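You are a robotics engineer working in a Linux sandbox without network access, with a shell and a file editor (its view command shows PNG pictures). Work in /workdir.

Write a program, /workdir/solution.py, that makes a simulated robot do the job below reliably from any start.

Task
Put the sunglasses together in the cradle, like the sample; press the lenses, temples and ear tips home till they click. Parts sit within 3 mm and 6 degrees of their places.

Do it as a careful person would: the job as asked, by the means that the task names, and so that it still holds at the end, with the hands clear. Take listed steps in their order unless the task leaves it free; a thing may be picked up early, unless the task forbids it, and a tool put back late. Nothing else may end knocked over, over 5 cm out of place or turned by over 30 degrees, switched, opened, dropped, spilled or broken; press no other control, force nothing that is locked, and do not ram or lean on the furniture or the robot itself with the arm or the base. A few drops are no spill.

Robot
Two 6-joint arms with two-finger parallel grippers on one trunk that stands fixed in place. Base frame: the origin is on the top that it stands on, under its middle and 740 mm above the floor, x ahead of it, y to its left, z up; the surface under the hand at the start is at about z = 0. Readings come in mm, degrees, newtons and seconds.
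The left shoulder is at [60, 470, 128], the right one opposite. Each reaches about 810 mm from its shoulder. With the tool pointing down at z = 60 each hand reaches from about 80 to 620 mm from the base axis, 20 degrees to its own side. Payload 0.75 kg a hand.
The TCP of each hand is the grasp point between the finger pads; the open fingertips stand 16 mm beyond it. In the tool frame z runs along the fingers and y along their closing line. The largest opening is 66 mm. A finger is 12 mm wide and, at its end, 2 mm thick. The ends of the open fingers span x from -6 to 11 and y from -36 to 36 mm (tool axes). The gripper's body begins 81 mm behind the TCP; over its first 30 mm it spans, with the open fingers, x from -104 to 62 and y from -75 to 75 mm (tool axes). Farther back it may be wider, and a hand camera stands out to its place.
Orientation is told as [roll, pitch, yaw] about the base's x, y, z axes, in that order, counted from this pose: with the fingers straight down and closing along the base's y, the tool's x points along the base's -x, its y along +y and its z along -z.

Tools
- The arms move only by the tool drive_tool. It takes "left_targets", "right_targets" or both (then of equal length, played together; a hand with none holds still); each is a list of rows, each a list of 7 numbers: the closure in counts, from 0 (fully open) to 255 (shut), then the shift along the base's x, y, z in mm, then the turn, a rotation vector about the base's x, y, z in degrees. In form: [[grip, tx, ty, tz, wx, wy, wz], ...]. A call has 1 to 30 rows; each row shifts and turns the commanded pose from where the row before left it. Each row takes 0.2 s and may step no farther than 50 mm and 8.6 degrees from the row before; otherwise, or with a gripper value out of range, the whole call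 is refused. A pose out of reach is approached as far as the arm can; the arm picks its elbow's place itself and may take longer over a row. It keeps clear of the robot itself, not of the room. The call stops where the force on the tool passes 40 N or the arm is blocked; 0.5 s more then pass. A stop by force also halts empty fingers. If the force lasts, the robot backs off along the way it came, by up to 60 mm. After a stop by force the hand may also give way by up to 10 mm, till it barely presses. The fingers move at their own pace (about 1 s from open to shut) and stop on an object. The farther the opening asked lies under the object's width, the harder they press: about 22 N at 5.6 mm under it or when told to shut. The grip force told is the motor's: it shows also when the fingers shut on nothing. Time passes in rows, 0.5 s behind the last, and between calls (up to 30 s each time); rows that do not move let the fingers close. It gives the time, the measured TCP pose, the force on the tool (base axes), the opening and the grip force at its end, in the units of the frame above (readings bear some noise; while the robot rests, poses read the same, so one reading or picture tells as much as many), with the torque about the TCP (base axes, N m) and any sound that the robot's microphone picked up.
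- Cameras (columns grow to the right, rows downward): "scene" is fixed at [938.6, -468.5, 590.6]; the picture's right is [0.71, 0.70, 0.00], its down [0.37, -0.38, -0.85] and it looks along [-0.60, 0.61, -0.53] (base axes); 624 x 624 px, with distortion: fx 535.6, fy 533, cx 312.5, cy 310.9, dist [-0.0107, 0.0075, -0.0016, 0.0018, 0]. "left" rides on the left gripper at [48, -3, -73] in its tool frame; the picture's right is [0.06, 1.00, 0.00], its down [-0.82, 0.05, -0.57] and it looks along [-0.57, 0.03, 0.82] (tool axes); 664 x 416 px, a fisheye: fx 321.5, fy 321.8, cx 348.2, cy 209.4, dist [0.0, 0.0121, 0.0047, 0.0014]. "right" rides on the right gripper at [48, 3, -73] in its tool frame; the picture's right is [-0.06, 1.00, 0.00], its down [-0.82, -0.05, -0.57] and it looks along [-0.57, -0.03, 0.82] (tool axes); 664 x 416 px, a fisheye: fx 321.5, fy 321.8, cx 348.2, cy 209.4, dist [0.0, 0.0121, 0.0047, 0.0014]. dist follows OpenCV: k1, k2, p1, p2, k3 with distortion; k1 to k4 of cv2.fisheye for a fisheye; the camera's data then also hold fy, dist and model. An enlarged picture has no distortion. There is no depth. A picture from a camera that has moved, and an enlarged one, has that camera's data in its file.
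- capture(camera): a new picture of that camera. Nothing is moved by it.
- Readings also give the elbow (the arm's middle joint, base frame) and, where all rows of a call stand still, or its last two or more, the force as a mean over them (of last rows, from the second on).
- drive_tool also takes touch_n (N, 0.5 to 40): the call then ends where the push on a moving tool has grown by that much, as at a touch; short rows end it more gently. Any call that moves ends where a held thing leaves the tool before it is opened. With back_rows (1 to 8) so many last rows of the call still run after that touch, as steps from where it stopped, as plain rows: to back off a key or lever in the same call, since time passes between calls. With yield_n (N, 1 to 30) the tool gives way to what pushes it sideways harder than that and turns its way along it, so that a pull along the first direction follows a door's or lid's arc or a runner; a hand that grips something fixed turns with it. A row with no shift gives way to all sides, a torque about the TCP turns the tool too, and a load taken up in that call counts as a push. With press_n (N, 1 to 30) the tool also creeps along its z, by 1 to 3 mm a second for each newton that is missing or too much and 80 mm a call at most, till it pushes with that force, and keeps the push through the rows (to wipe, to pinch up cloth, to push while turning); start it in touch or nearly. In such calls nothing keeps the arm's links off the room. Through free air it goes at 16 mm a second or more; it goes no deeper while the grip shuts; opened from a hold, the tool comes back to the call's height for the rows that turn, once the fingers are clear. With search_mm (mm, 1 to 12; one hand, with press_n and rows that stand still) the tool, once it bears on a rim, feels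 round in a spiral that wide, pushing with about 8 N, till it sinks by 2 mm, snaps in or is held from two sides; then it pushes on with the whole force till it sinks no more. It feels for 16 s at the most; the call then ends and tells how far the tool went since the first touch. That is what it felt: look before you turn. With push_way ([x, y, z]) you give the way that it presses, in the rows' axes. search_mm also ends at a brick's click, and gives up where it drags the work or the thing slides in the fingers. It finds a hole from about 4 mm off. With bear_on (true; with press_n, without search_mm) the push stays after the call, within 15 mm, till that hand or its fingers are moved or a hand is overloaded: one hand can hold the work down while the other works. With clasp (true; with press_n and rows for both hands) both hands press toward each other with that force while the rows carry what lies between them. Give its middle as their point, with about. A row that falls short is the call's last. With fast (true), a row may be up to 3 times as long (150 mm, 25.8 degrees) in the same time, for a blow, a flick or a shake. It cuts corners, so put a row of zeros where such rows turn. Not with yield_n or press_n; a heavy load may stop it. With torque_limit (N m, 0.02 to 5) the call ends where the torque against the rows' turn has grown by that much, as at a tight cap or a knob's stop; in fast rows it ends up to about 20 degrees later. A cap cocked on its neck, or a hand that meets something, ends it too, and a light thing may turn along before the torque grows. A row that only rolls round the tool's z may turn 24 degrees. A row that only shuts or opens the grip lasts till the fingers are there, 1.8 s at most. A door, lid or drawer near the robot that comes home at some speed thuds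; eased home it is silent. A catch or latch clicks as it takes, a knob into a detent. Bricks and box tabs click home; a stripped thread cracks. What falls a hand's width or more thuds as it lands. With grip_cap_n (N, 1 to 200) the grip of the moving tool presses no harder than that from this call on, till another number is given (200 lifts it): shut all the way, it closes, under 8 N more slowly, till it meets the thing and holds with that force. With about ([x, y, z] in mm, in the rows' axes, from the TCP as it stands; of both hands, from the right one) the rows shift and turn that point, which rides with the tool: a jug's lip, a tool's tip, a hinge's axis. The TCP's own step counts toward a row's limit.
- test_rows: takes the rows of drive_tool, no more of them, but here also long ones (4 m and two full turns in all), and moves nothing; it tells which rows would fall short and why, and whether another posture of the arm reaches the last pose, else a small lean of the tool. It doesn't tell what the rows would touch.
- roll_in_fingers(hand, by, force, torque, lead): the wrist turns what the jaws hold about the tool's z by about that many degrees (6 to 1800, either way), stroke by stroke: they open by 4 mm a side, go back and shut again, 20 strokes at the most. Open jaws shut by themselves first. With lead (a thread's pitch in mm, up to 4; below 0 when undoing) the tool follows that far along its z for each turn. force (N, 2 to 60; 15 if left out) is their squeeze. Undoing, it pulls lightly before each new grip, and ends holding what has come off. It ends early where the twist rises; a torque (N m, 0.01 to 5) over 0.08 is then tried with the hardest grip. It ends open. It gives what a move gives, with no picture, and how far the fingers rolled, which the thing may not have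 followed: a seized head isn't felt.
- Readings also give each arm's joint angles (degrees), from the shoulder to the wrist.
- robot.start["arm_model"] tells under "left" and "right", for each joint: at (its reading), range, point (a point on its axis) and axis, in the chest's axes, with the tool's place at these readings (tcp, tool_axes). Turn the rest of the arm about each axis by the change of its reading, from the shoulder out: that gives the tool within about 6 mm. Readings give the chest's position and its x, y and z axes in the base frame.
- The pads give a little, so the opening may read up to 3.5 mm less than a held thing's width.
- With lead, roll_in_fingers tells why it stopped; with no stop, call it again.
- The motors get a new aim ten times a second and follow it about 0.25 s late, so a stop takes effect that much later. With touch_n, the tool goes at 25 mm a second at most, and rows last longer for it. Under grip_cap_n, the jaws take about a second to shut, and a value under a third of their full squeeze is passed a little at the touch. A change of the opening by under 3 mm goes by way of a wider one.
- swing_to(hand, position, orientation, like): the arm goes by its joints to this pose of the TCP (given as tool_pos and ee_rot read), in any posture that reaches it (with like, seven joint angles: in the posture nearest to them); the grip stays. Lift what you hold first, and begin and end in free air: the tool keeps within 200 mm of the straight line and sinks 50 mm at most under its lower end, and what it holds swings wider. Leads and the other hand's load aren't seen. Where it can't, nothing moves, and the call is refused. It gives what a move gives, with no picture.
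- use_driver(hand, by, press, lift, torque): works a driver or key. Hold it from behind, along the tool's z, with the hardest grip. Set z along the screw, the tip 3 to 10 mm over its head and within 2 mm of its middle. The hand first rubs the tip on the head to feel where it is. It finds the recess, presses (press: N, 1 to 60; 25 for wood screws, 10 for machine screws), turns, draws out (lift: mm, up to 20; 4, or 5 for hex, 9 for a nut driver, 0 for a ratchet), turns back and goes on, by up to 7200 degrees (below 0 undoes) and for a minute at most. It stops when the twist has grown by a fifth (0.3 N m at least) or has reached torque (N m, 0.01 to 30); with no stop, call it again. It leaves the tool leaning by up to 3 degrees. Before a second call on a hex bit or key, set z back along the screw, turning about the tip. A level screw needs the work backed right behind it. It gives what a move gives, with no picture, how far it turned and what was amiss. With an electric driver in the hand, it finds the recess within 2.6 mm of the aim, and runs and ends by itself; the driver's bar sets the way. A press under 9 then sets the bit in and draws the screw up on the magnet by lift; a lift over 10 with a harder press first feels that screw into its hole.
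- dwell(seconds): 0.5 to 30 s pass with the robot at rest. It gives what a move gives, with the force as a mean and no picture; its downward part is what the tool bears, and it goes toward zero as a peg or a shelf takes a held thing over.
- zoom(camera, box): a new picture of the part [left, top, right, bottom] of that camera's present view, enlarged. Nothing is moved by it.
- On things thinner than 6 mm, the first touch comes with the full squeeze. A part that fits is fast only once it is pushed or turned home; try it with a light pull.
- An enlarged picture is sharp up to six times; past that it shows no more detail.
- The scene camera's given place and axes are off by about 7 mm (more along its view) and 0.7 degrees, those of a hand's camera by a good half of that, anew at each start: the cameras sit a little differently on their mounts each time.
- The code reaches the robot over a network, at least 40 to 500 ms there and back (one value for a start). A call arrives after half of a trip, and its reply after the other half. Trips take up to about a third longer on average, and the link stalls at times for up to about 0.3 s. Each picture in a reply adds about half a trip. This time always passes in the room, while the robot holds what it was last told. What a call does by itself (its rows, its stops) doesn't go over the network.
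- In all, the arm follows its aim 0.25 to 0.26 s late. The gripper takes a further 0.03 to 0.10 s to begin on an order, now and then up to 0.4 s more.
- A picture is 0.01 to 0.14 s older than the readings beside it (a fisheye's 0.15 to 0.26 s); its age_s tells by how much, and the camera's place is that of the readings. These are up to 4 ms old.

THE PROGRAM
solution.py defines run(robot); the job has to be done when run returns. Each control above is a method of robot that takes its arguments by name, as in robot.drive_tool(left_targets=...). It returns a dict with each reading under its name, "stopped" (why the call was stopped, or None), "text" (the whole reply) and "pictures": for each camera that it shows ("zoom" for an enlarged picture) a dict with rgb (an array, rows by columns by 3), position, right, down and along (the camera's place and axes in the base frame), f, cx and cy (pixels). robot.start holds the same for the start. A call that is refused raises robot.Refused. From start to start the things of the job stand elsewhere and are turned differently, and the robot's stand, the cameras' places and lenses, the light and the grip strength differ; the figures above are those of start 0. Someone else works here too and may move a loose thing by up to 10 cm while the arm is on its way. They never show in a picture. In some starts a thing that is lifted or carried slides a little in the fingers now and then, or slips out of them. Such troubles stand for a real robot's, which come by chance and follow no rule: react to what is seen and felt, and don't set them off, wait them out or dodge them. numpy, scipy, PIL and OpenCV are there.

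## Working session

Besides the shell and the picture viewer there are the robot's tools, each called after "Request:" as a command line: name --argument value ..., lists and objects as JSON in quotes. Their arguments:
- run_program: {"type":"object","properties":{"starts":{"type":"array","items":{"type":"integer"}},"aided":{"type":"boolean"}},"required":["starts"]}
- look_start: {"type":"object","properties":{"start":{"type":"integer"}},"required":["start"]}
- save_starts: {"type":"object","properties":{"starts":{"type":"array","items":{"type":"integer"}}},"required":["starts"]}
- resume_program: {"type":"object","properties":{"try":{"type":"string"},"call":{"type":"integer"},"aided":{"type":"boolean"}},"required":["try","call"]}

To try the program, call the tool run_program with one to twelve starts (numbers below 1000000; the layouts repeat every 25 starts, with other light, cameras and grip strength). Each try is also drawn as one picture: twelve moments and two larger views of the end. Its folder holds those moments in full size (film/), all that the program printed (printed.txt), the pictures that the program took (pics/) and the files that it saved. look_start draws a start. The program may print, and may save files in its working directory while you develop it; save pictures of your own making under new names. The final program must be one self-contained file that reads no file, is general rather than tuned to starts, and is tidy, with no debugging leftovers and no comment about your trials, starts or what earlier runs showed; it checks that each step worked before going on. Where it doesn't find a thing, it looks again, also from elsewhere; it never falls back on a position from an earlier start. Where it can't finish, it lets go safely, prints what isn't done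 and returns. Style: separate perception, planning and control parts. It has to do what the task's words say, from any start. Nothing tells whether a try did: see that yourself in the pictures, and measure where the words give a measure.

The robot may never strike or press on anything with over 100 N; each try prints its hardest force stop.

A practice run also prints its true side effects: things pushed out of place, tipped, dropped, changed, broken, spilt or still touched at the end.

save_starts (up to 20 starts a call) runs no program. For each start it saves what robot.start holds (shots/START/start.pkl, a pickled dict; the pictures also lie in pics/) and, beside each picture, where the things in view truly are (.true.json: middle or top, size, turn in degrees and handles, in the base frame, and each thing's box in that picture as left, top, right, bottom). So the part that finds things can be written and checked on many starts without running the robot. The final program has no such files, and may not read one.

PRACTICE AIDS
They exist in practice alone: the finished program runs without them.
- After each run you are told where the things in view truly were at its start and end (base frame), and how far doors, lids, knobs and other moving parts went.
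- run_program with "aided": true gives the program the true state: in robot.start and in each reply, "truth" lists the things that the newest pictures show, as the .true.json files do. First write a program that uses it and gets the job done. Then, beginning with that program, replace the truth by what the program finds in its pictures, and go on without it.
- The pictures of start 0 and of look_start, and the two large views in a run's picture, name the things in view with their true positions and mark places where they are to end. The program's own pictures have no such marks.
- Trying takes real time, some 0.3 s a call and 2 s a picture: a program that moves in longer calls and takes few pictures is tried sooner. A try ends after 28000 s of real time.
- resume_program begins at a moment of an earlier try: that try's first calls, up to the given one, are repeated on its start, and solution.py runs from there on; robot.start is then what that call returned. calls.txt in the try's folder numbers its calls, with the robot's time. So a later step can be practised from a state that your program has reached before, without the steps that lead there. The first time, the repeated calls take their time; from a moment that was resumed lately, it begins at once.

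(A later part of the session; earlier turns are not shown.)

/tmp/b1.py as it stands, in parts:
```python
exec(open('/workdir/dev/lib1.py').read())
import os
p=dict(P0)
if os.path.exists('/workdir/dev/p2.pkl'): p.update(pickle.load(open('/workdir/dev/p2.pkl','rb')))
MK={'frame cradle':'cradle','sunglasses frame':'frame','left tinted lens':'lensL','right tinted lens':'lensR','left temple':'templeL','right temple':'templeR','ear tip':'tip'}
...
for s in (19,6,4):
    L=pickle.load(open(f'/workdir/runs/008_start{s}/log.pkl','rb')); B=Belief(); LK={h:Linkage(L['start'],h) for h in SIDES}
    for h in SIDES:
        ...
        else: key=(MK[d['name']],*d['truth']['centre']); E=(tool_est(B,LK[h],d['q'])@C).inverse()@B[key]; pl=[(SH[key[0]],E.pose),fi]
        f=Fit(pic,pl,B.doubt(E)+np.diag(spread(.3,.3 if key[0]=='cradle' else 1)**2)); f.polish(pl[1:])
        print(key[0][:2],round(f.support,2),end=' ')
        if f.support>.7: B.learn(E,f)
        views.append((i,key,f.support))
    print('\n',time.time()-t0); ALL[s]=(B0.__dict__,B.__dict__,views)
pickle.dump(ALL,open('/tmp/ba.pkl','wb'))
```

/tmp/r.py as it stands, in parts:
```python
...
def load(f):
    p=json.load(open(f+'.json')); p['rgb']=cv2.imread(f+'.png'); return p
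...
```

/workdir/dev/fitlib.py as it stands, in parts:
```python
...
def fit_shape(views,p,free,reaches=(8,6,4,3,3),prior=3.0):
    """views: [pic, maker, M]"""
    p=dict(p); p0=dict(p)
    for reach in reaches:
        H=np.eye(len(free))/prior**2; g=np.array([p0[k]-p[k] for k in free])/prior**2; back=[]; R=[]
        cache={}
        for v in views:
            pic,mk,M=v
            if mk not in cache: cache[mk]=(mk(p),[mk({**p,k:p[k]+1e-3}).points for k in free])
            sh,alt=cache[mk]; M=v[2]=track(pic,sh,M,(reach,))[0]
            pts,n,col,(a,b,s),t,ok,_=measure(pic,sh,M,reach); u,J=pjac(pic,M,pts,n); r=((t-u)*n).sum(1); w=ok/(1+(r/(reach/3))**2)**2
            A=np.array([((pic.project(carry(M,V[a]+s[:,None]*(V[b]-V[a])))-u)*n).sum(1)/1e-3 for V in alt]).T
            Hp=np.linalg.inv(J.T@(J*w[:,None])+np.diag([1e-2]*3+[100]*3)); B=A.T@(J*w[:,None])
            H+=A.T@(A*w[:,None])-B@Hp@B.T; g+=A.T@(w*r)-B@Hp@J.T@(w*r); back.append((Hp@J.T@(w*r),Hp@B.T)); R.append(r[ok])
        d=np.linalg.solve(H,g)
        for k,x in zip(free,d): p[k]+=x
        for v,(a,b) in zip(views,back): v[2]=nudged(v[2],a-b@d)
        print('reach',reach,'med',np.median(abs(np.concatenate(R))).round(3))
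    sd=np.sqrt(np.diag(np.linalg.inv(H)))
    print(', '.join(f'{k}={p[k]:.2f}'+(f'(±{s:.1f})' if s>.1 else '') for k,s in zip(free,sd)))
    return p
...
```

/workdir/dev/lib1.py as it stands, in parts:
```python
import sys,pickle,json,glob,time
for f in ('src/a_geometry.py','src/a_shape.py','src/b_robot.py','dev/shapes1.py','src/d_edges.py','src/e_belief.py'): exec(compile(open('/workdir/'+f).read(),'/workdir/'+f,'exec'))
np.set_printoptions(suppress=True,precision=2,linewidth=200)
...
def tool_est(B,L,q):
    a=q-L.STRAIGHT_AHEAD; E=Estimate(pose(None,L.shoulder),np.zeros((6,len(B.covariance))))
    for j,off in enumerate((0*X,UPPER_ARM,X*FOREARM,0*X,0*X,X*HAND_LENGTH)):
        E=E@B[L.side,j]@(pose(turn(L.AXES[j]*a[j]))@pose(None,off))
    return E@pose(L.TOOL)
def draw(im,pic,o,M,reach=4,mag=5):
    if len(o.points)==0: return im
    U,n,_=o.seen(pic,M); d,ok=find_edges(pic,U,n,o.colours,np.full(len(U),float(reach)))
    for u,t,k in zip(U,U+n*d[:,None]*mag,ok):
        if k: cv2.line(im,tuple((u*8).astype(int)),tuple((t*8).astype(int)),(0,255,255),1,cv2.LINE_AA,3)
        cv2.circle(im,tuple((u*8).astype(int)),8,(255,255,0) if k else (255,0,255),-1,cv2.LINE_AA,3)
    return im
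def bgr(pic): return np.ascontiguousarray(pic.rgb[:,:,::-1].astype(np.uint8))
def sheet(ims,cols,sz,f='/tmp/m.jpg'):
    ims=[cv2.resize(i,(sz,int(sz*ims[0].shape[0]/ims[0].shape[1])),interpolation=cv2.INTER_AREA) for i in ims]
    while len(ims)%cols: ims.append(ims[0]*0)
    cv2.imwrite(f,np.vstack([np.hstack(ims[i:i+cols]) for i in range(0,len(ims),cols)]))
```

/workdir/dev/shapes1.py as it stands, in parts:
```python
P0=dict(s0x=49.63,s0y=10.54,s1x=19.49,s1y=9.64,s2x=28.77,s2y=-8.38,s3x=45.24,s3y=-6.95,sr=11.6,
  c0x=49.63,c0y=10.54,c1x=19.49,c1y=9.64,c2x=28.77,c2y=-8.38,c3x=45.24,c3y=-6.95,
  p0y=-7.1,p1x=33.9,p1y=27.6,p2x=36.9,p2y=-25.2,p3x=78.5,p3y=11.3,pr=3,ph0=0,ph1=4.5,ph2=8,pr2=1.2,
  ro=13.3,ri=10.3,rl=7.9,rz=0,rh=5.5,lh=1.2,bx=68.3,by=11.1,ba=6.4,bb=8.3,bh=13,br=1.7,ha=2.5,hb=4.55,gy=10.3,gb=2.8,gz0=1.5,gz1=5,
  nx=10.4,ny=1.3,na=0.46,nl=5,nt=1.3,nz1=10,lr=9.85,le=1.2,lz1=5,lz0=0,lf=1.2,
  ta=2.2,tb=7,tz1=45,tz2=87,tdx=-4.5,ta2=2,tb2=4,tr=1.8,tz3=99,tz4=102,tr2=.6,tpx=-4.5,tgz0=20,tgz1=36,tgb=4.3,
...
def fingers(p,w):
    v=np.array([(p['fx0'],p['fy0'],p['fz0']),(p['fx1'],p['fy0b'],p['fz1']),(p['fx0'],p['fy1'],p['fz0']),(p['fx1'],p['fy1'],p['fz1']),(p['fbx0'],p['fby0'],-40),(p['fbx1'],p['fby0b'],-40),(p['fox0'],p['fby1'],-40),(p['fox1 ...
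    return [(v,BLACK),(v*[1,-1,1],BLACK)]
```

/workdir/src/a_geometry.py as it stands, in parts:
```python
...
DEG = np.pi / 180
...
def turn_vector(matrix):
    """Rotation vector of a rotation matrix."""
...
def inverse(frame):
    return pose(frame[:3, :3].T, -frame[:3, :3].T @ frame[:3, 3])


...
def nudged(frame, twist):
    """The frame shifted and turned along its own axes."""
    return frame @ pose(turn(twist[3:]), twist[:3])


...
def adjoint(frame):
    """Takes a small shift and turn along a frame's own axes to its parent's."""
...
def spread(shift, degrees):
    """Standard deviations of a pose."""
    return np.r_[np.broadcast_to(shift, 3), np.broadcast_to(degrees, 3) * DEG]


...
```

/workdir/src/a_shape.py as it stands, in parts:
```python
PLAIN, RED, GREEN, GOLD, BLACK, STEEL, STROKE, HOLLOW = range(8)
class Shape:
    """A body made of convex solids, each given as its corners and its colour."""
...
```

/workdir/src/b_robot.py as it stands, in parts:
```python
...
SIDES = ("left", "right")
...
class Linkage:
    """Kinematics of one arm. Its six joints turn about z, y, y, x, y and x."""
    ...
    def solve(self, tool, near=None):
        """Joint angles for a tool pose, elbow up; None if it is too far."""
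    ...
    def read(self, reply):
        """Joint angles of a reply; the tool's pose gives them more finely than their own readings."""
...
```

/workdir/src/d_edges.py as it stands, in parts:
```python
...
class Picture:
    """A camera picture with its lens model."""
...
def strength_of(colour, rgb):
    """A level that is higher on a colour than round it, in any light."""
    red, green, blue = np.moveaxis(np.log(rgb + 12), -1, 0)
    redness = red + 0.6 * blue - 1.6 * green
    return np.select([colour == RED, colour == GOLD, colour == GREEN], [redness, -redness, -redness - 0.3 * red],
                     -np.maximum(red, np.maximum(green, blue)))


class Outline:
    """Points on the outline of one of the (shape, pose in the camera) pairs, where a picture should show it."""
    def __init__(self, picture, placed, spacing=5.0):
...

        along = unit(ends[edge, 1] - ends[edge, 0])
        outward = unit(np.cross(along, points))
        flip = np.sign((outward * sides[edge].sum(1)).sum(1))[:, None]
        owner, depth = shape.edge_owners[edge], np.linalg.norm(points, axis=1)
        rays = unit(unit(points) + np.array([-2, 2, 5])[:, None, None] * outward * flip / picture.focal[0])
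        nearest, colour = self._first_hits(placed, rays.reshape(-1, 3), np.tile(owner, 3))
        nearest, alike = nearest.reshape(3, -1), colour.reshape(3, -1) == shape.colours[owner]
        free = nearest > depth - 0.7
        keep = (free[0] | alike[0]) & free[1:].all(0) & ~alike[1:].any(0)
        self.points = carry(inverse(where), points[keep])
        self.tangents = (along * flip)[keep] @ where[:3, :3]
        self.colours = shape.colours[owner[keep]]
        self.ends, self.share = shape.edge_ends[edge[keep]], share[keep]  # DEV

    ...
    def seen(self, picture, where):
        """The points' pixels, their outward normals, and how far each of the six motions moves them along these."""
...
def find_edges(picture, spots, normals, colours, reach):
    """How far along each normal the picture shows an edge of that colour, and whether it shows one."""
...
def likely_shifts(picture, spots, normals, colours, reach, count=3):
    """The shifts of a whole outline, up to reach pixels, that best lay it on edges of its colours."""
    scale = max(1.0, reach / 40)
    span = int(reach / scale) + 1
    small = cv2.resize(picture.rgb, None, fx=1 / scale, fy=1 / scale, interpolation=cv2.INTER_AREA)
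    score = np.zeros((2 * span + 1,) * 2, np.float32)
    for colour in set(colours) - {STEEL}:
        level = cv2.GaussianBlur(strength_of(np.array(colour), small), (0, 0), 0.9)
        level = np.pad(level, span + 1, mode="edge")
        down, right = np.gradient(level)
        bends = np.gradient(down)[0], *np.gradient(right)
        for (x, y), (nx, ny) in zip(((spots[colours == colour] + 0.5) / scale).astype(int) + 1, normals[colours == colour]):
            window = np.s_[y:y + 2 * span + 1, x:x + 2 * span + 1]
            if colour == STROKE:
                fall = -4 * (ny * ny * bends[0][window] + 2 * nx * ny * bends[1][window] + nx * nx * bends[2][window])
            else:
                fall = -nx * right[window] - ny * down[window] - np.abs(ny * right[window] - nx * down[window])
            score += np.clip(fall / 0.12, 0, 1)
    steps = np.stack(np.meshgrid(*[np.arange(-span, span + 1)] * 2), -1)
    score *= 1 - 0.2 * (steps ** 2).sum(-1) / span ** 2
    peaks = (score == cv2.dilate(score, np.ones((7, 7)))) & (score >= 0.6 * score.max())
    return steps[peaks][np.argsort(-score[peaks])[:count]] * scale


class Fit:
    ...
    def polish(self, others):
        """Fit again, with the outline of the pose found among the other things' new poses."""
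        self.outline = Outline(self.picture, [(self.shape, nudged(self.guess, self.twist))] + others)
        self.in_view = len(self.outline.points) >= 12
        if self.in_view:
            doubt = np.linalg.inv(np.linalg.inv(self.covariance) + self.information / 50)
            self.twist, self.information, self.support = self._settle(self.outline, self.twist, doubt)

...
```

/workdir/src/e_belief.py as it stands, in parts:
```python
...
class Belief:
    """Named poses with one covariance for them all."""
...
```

View /tmp/m.jpg

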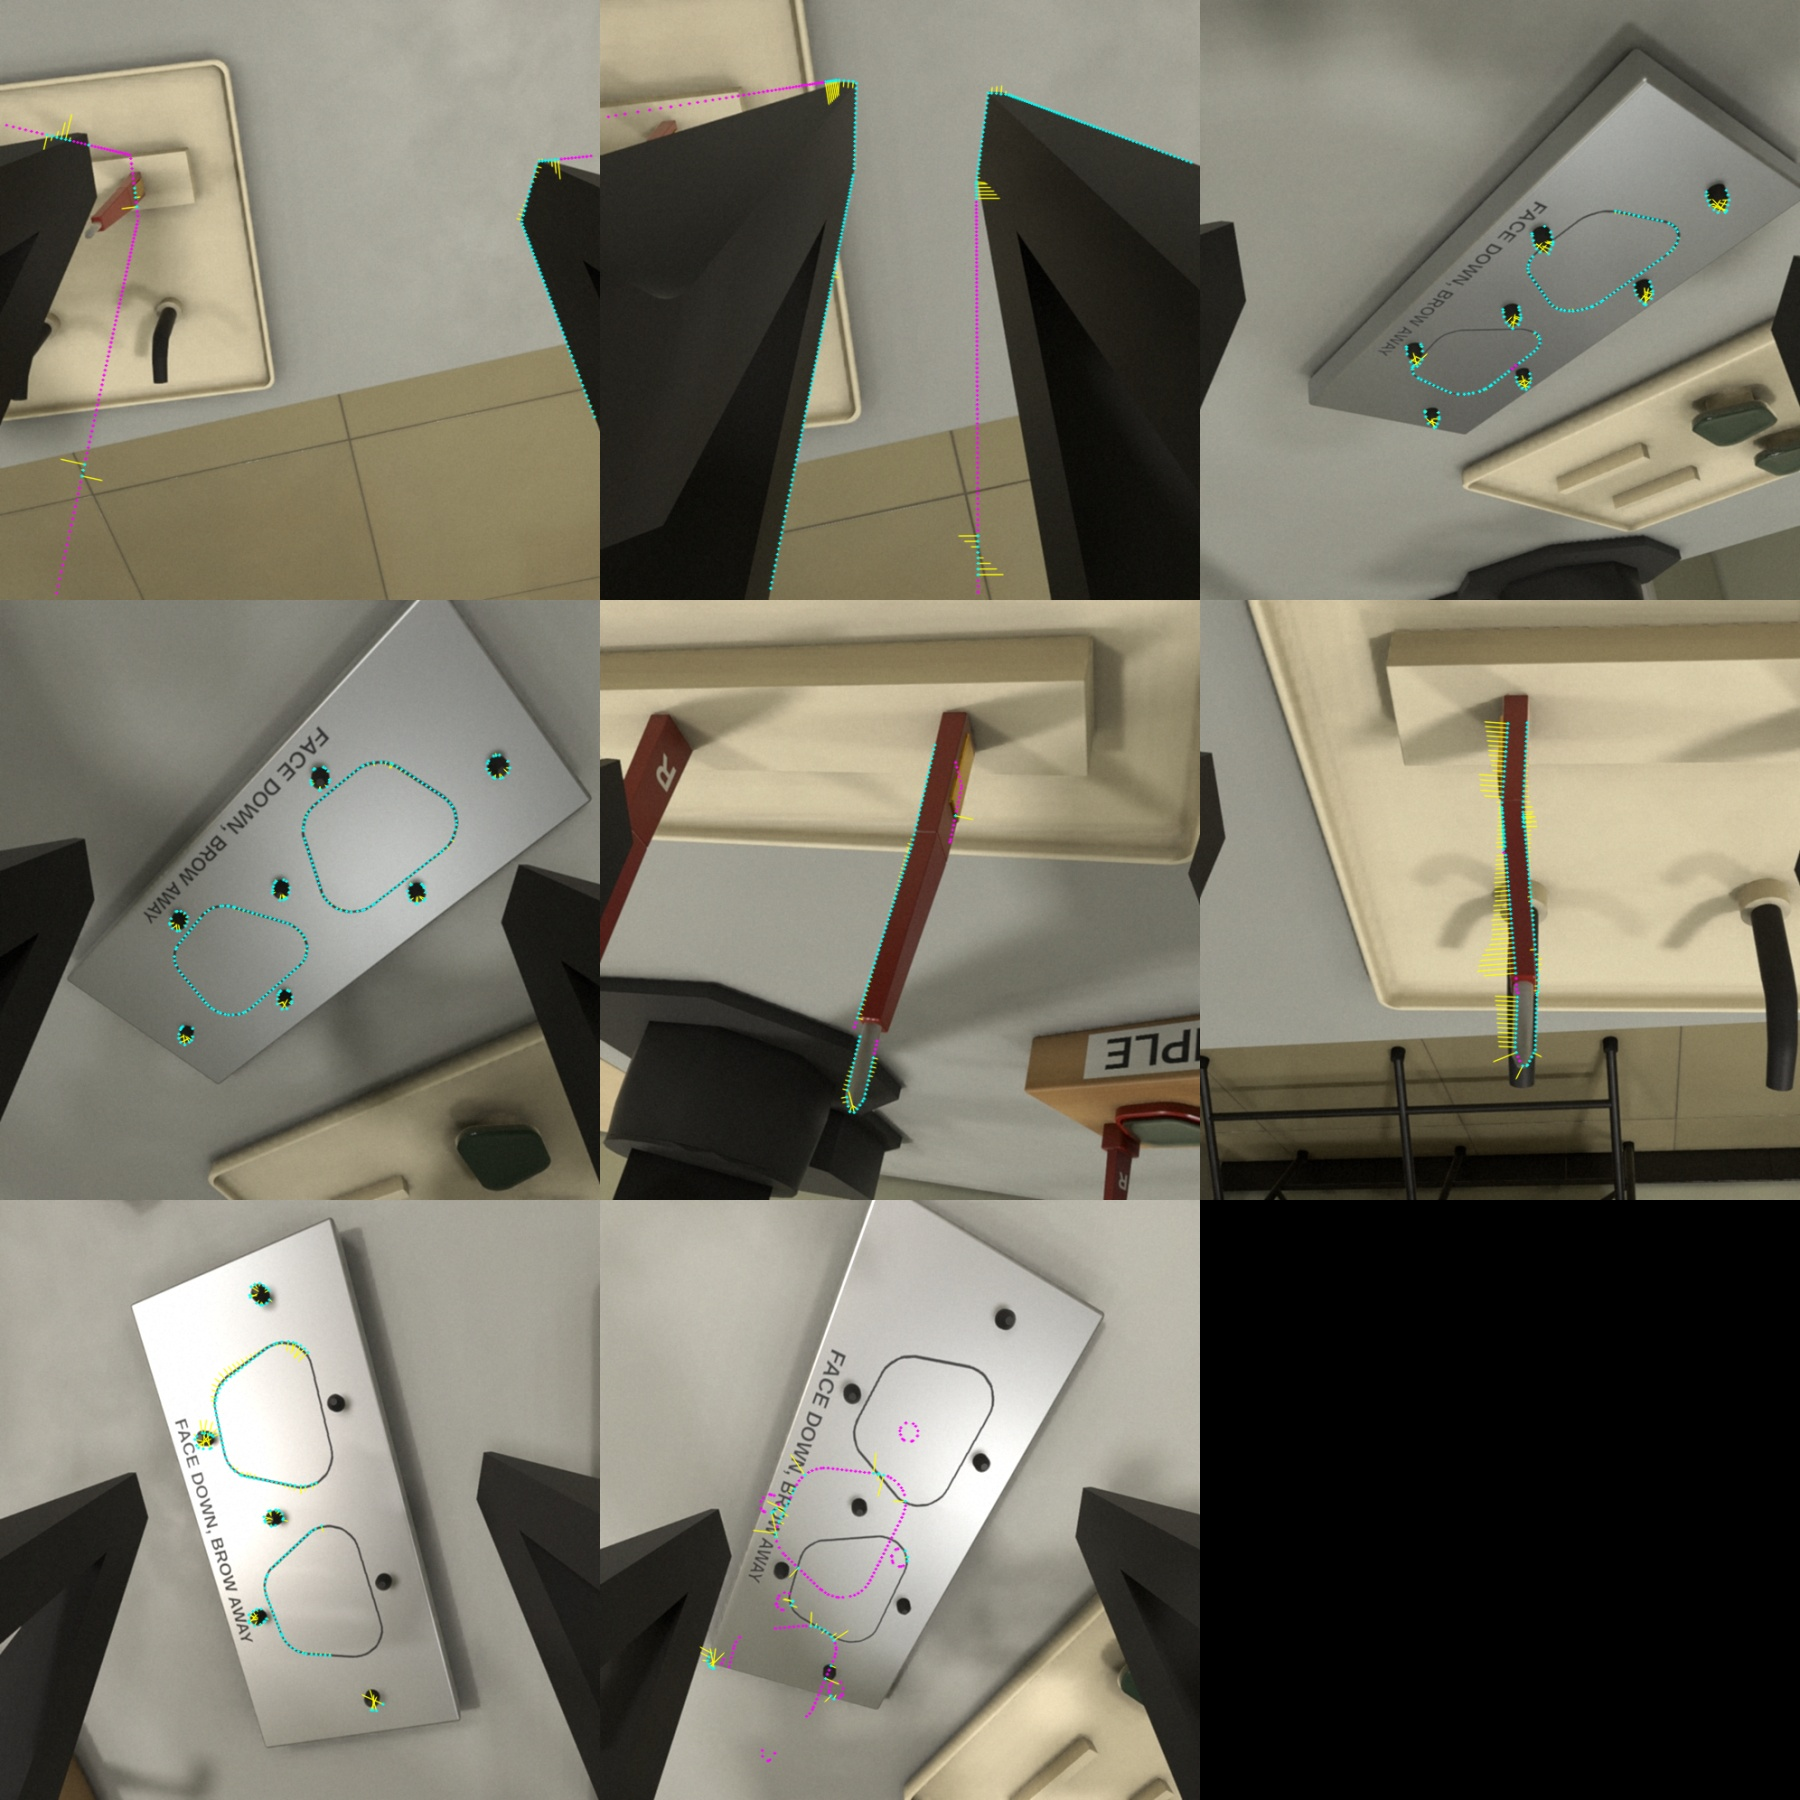

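```bash
cd /workdir && python3 - <<'E'
s=open('src/d_edges.py').read()
s=s.replace("free = nearest > depth - 0.7","free = nearest > depth * (1 - 15 / picture.focal[0]) - 0.5")
s=s.replace('''    small = cv2.resize(picture.rgb, None, fx=1 / scale, fy=1 / scale, interpolation=cv2.INTER_AREA)
''','')
s=s.replace('''        level = cv2.GaussianBlur(strength_of(np.array(colour), small)''','''        rgb = cv2.erode(picture.rgb, np.ones((int(scale) | 1,) * 2)) if colour == STROKE else picture.rgb
        small = cv2.resize(rgb, None, fx=1 / scale, fy=1 / scale, interpolation=cv2.INTER_AREA)
        level = cv2.GaussianBlur(strength_of(np.array(colour), small)''')
open('src/d_edges.py','w').write(s)
s=open('/tmp/b1.py').read()
s=s.replace("ALL={}","ALL={}; CR=pickle.load(open('/tmp/cr.pkl','rb'))")
s=s.replace("; f.polish(pl[1:])","""
        if (s,i) in CR and CR[s,i][1]>.8:
            dM=inverse(E.pose)@CR[s,i][0]; f.twist=np.r_[dM[:3,3],turn_vector(dM[:3,:3])]; f.information=np.eye(6)*1e9
        f.polish(pl[1:])""").replace("if f.support>.7: B.learn","if f.support>.7 and key[0] in('cradle','frame'): B.learn")
open('/tmp/b1.py','w').write(s)
E
python3 /tmp/b1.py
cat > dev/ba.py <<'E'
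exec(open('/workdir/dev/lib1.py').read())
import os
p=dict(P0)
if os.path.exists('/workdir/dev/p2.pkl'): p.update(pickle.load(open('/workdir/dev/p2.pkl','rb')))
def mkB(d): b=Belief(); b.__dict__=d; return b
ALL=pickle.load(open('/tmp/ba.pkl','rb')); S={}
for s,(B0,B,views) in ALL.items():
    L=pickle.load(open(f'/workdir/runs/008_start{s}/log.pkl','rb'))
    S[s]=dict(B0=mkB(B0),B=mkB(B),LK={h:Linkage(L['start'],h) for h in SIDES},f=np.zeros(2),V=[dict(d=L['pics'][i],key=k,z=np.zeros(6),i=i,s=s) for i,k,_ in views])
FIX={'fz0','p3x','p3y','lz1'}
def mk(kind,p,w): return fingers(p,w) if kind=='fingers' else globals()[kind](p)
def step(reach,kinds=None,verbose=False):
    free=[k for k in p if k not in FIX]; n=len(free); off={}
    for s,D in S.items(): off[s]=n; n+=len(D['B'].covariance)+2
    H=np.zeros((n,n)); g=np.zeros(n); m=len(free); sp=np.array([8. if k[:2] in('fb','fo') else 2. for k in free]); H[:m,:m]=np.diag(1/sp**2); g[:m]=np.array([P0[k]-p[k] for k in free])/sp**2; cache={}; back=[]; st={}
    for s,D in S.items():
        B,B0=D['B'],D['B0']; N=len(B.covariance); sl=slice(off[s],off[s]+N+2); e=np.zeros(N)
        for k,T in B.poses.items(): dM=inverse(T)@B0.poses[k]; e[B.slots[k]]=np.r_[dM[:3,3],turn_vector(dM[:3,:3])]
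        W=np.r_[1/np.diag(B0.covariance),1/.01**2,1/.01**2]; H[sl,sl]+=np.diag(W); g[sl]+=W*np.r_[e,-D['f']]
        for v in D['V']:
            d=v['d']; h=d['h']; kind=v['key'][0]; pic=Picture(d); pic.focal=pic.focal*(1+D['f'][SIDES.index(h)]); ck=(kind,d['w'] if kind=='fingers' else 0)
            if ck not in cache:
                sh=Shape(mk(kind,p,d['w'])); cache[ck]=(sh,np.array([(np.vstack([a for a,_ in mk(kind,{**p,k:p[k]+1e-4},d['w'])])-sh.points)/1e-4 for k in free]))
            sh,dV=cache[ck]; C=B[h,'camera']; fi=(Shape(fingers(p,d['w'])),inverse(C.pose))
            E=C.inverse() if kind=='fingers' else (tool_est(B,D['LK'][h],d['q'])@C).inverse()@B[v['key']]
            M=nudged(E.pose,v['z']); o=Outline(pic,[(sh,M)]+([] if kind=='fingers' else [fi]),4); v.update(o=o,M=M,pic=None,f=pic.focal)
            if len(o.points)<10: continue
            R=reach.get(kind[:4],3); U,nn,J=o.seen(pic,M); r,ok=find_edges(pic,U,nn,o.colours,np.full(len(U),float(R)))
            v['sup']=(ok&(abs(r)<1.2)).mean(); st.setdefault(kind[:4],[]).append((v['sup'],np.median(abs(r[ok])) if ok.any() else 9))
            w=ok/(1+(2*r/R)**2)**2/(R/3)**2*(R>4 or v['sup']>.5)
            A=np.einsum('knc,nc->nk',dV[:,o.ends[:,0]]*(1-o.share)+dV[:,o.ends[:,1]]*o.share,J[:,:3]); F=np.zeros((len(U),2)); F[:,SIDES.index(h)]=((U-pic.centre)*nn).sum(1)
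            G=np.c_[A,J@E.slopes,F]; idx=np.r_[np.arange(m),np.arange(off[s],off[s]+N+2)]
            ad=adjoint(inverse(M))*(spread(.02,.01) if kind=='fingers' else spread(.1,.06)); Pz=np.linalg.inv(ad@ad.T)
            Hz=np.linalg.inv(J.T@(J*w[:,None])+Pz); Bz=G.T@(J*w[:,None]); gz=J.T@(w*r)-Pz@v['z']
            H[np.ix_(idx,idx)]+=G.T@(G*w[:,None])-Bz@Hz@Bz.T; g[idx]+=G.T@(w*r)-Bz@Hz@gz; back.append((v,idx,Hz@gz,Hz@Bz.T))
    x=np.linalg.solve(H,g)
    for k,a in zip(free,x): p[k]+=a
    for s,D in S.items():
        B=D['B']; y=x[off[s]:]; B.poses={k:nudged(T,y[B.slots[k]]) for k,T in B.poses.items()}; D['f']+=y[len(B.covariance):][:2]
    for v,idx,a,b in back: v['z']=v['z']+a-b@x[idx]
    print({k:np.median(a,0).round(2).tolist() for k,a in st.items()})
    if verbose:
        sd=np.sqrt(np.diag(np.linalg.inv(H))); print(', '.join(f'{k}={p[k]:.2f}'+(f'(±{a:.1f})' if a>.15 else '') for k,a in zip(free,sd)))
        for s,D in S.items():
            for j,h in enumerate(SIDES):
                dM=inverse(D['B0'].poses[h,'camera'])@D['B'].poses[h,'camera']
                print(s,h,'cam',dM[:3,3],turn_vector(dM[:3,:3])/DEG,'f%',round(D['f'][j]*100,2),'dq',np.array([turn_vector(D['B'].poses[h,k][:3,:3])@Linkage.AXES[k] for k in range(6)])/DEG,'base',D['B'].poses[h,0][:3,3],turn_vector(D['B'].poses[h,0][:3,:3])[:2]/DEG,'len',round(D['B'].poses[h,2][2,3],1),round(D['B'].poses[h,3][0,3],1))
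def show(sel,cols=3,sz=600,mag=5):
    ims=[]
    for v in sel: pic=Picture(v['d']); pic.focal=v['f']; ims.append(draw(bgr(pic),pic,v['o'],v['M'],mag=mag))
    sheet(ims,cols,sz)
def views(kind): return [v for D in S.values() for v in D['V'] if v['key'][0].startswith(kind)]
def save():
    pickle.dump(p,open('/workdir/dev/p2.pkl','wb')); pickle.dump({s:(D['B0'].__dict__,D['B'].__dict__,ALL[s][2]) for s,D in S.items()},open('/tmp/ba.pkl','wb'))
E
cat > /tmp/b3.py <<'E'
exec(open('/workdir/dev/ba.py').read())
for a,b in ((70,14),(60,12),(45,10),(30,8),(20,6),(12,5),(8,4),(5,3)): step(dict(fing=a,temp=b,tip=b*1.5,lens=b*1.5,fram=b,crad=max(3,b/2)))
step({},verbose=True); save()
show(views('fing')[::6]+views('temp')[2::8]+views('tip')[1::8])
E
time python3 /tmp/b3.py
```

```text
fi 0.36 fi 0.49 fi 0.6 fi 0.06 fi 0.05 fi 0.12 cr 0.83 cr 0.94 cr 0.92 cr 0.95 cr 0.86 cr 0.94 cr 0.85 cr 0.94 cr 0.96 cr 0.87 cr 0.95 cr 0.97 cr 0.98 cr 1.0 cr 0.96 cr 0.94 cr 0.87 cr 0.91 cr 0.96 cr 0.84 te 0.73 te 0.52 te 0.39 te 0.27 te 0.36 te 0.56 te 0.66 te 0.46 ti 1.0 ti 0.7 ti 0.7 ti 0.68 ti 0.95 ti 0.78 ti 0.7 ti 0.69 cr 0.67 cr 0.92 cr 0.64 cr 0.74 cr 0.59 cr 0.62 cr 0.57 cr 0.86 cr 0.64 cr 0.73 cr 0.49 cr 0.71 cr 0.54 cr 0.62 cr 0.64 cr 0.69 cr 0.58 cr 0.46 cr 0.62 cr 0.59 fr 0.25 fr 0.17 fr 0.23 fr 0.19 fr 0.25 fr 0.29 le 0.5 le 0.21 le 0.76 le 0.85 
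 3.563321828842163
fi 0.71 fi 0.5 fi 0.57 fi 0.25 fi 0.25 fi 0.25 cr 0.84 cr 0.81 cr 0.96 cr 0.93 cr 0.93 cr 0.95 cr 0.89 cr 0.93 cr 0.95 cr 1.0 cr 0.91 cr 0.87 cr 0.85 cr 0.96 cr 1.0 cr 1.0 cr 0.87 cr 0.87 cr 0.98 cr 0.96 fr 0.76 fr 0.85 fr 0.83 fr 0.8 fr 0.93 fr 0.76 le 0.98 le 0.56 le 0.88 le 0.86 cr 0.64 cr 0.44 cr 0.41 cr 0.51 cr 0.4 cr 0.5 cr 0.45 cr 0.43 cr 0.5 cr 0.37 cr 0.55 cr 0.32 cr 0.38 cr 0.54 cr 0.3 cr 0.44 cr 0.27 cr 0.38 cr 0.4 cr 0.44 te 0.46 te 0.51 te 0.57 te 0.39 te 0.38 te 0.64 te 0.59 te 0.54 ti 0.59 ti 0.68 ti 0.58 ti 0.64 ti 0.63 ti 0.57 
 3.225135087966919
fi 0.72 fi 0.4 fi 0.52 fi 0.75 fi 0.5 fi 0.38 cr 0.85 cr 0.94 cr 0.89 cr 0.92 cr 0.89 cr 0.98 cr 0.88 cr 0.87 cr 0.92 cr 0.98 cr 1.0 cr 0.81 cr 0.88 cr 0.0 cr 0.0 cr 0.02 cr 0.01 te 0.45 te 0.59 te 0.62 te 0.41 te 0.56 te 0.71 te 0.66 te 0.46 ti 0.69 ti 0.84 ti 0.69 ti 0.7 ti 0.73 ti 0.7 ti 0.75 ti 0.85 fr 0.29 fr 0.25 fr 0.25 fr 0.24 fr 0.26 fr 0.2 le 1.0 le 0.9 le 0.91 le 0.96 
 2.1788525581359863
{'fing': [0.04, 19.13], 'crad': [0.74, 0.83], 'temp': [0.02, 6.15], 'tip': [0.01, 13.86], 'fram': [0.04, 6.65], 'lens': [0.01, 11.85]}
{'fing': [0.16, 3.09], 'crad': [0.99, 0.15], 'temp': [0.03, 2.61], 'tip': [0.03, 4.26], 'fram': [0.05, 5.21], 'lens': [0.02, 5.34]}
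{'fing': [0.28, 3.45], 'crad': [0.99, 0.13], 'temp': [0.18, 1.94], 'tip': [0.66, 0.83], 'fram': [0.06, 4.26], 'lens': [0.07, 4.96]}
{'fing': [0.27, 2.06], 'crad': [0.98, 0.12], 'temp': [0.41, 1.03], 'tip': [0.75, 0.66], 'fram': [0.06, 3.58], 'lens': [0.06, 2.47]}
{'fing': [0.37, 1.43], 'crad': [0.99, 0.11], 'temp': [0.56, 0.82], 'tip': [0.8, 0.56], 'fram': [0.07, 2.82], 'lens': [0.02, 3.53]}
{'fing': [0.49, 0.68], 'crad': [0.99, 0.11], 'temp': [0.62, 0.64], 'tip': [0.88, 0.51], 'fram': [0.09, 2.43], 'lens': [0.09, 2.66]}
{'fing': [0.51, 0.54], 'crad': [0.99, 0.11], 'temp': [0.63, 0.56], 'tip': [0.88, 0.44], 'fram': [0.1, 2.02], 'lens': [0.02, 2.95]}
{'fing': [0.55, 0.52], 'crad': [0.99, 0.11], 'temp': [0.62, 0.54], 'tip': [0.9, 0.4], 'fram': [0.07, 1.94], 'lens': [0.1, 2.25]}
{'fing': [0.55, 0.37], 'crad': [0.99, 0.12], 'temp': [0.62, 0.51], 'tip': [0.9, 0.38], 'fram': [0.08, 1.87], 'lens': [0.09, 1.44]}
s0x=49.54, s0y=10.55, s1x=19.66, s1y=9.57, s2x=28.87, s2y=-8.44, s3x=44.98, s3y=-6.91, sr=11.69, c0x=49.34, c0y=10.05(±0.5), c1x=19.60, c1y=9.05(±0.5), c2x=28.68, c2y=-8.62(±0.5), c3x=44.81, c3y=-7.13(±0.5), p0y=-7.12, p1x=33.87, p1y=27.62, p2x=36.86, p2y=-25.27, pr=2.93, ph0=-0.28, ph1=3.56, ph2=6.55, pr2=1.25, ro=13.67, ri=9.94, rl=8.11, rz=2.10(±0.3), rh=6.81(±0.3), lh=4.16(±0.3), bx=67.96, by=10.91(±0.5), ba=6.38, bb=8.32, bh=14.62(±0.3), br=1.84, ha=2.44, hb=4.44, gy=9.82(±0.5), gb=3.24, gz0=2.55(±0.3), gz1=6.91(±0.3), nx=9.89, ny=0.78(±0.5), na=0.48, nl=4.96, nt=1.95, nz1=9.46(±0.5), lr=9.54, le=0.69(±0.2), lz0=1.59(±1.4), lf=2.79(±1.4), ta=2.62, tb=5.94, tz1=36.02(±0.2), tz2=84.12(±0.2), tdx=-3.20, ta2=2.26, tb2=3.10, tr=1.84, tz3=97.57(±0.2), tz4=99.63(±0.2), tr2=0.90, tpx=-3.12, tgz0=20.54(±1.5), tgz1=34.67(±1.5), tgb=3.99, er0=5.11, er1=4.91, er2=4.43, er3=4.00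, ez1=30.83(±0.2), ey2=-6.76, ez2=43.73(±0.2), ey3=-16.80, ez3=52.92(±0.2), ecz=7.00(±2.0), fx0=-1.71, fx1=8.13, fy0=-0.12, fy1=1.61, fz1=16.43, fbx0=-22.03, fbx1=25.77, fby0=5.61, fby1=27.46(±0.3), fox0=-20.00(±8.0), fox1=19.04, fy0b=-0.02, fby0b=-1.16
19 left cam [-2.11  3.07  7.69] [-0.39  0.23 -0.07] f% 0.11 dq [-0.7  -0.02 -0.15  2.23  0.29  0.53] base [ 0.47 -3.62 -1.87] [0.22 0.11] len -0.7 -0.4
19 right cam [-24.13 -14.    14.92] [ 0.34 -1.79 -0.93] f% -2.99 dq [ 0.29  0.11 -0.61 -2.49  1.06  0.16] base [  1.01   3.48 -12.53] [ 0.31 -0.37] len -0.8 -1.2
6 left cam [-1.41 -1.65  0.6 ] [ 0.04  0.14 -0.53] f% 0.16 dq [-0.56  0.08 -0.58  1.82  1.03  1.12] base [-0.41 -2.13 -2.04] [0.07 0.36] len -0.7 -0.5
6 right cam [-0.06 -0.02  0.02] [ 0.01 -0.01 -0.  ] f% 0.0 dq [ 0.  0.  0. -0.  0.  0.] base [-0. -0.  0.] [ 0. -0.] len 0.0 -0.0
4 left cam [ 0.75 -2.14 -1.81] [-0.11  0.29  0.03] f% 0.08 dq [-1.24 -0.29  0.42  4.26  2.44  1.87] base [10.13 -4.46 -1.82] [0.48 0.07] len -0.5 -0.2
4 right cam [-0.13  0.03  0.09] [-0.   -0.02  0.01] f% 0.0 dq [ 0. -0.  0. -0.  0.  0.] base [-0. -0.  0.] [-0. -0.] len 0.0 -0.0
real	0m15.506s
user	0m29.717s
sys	0m0.479s
```

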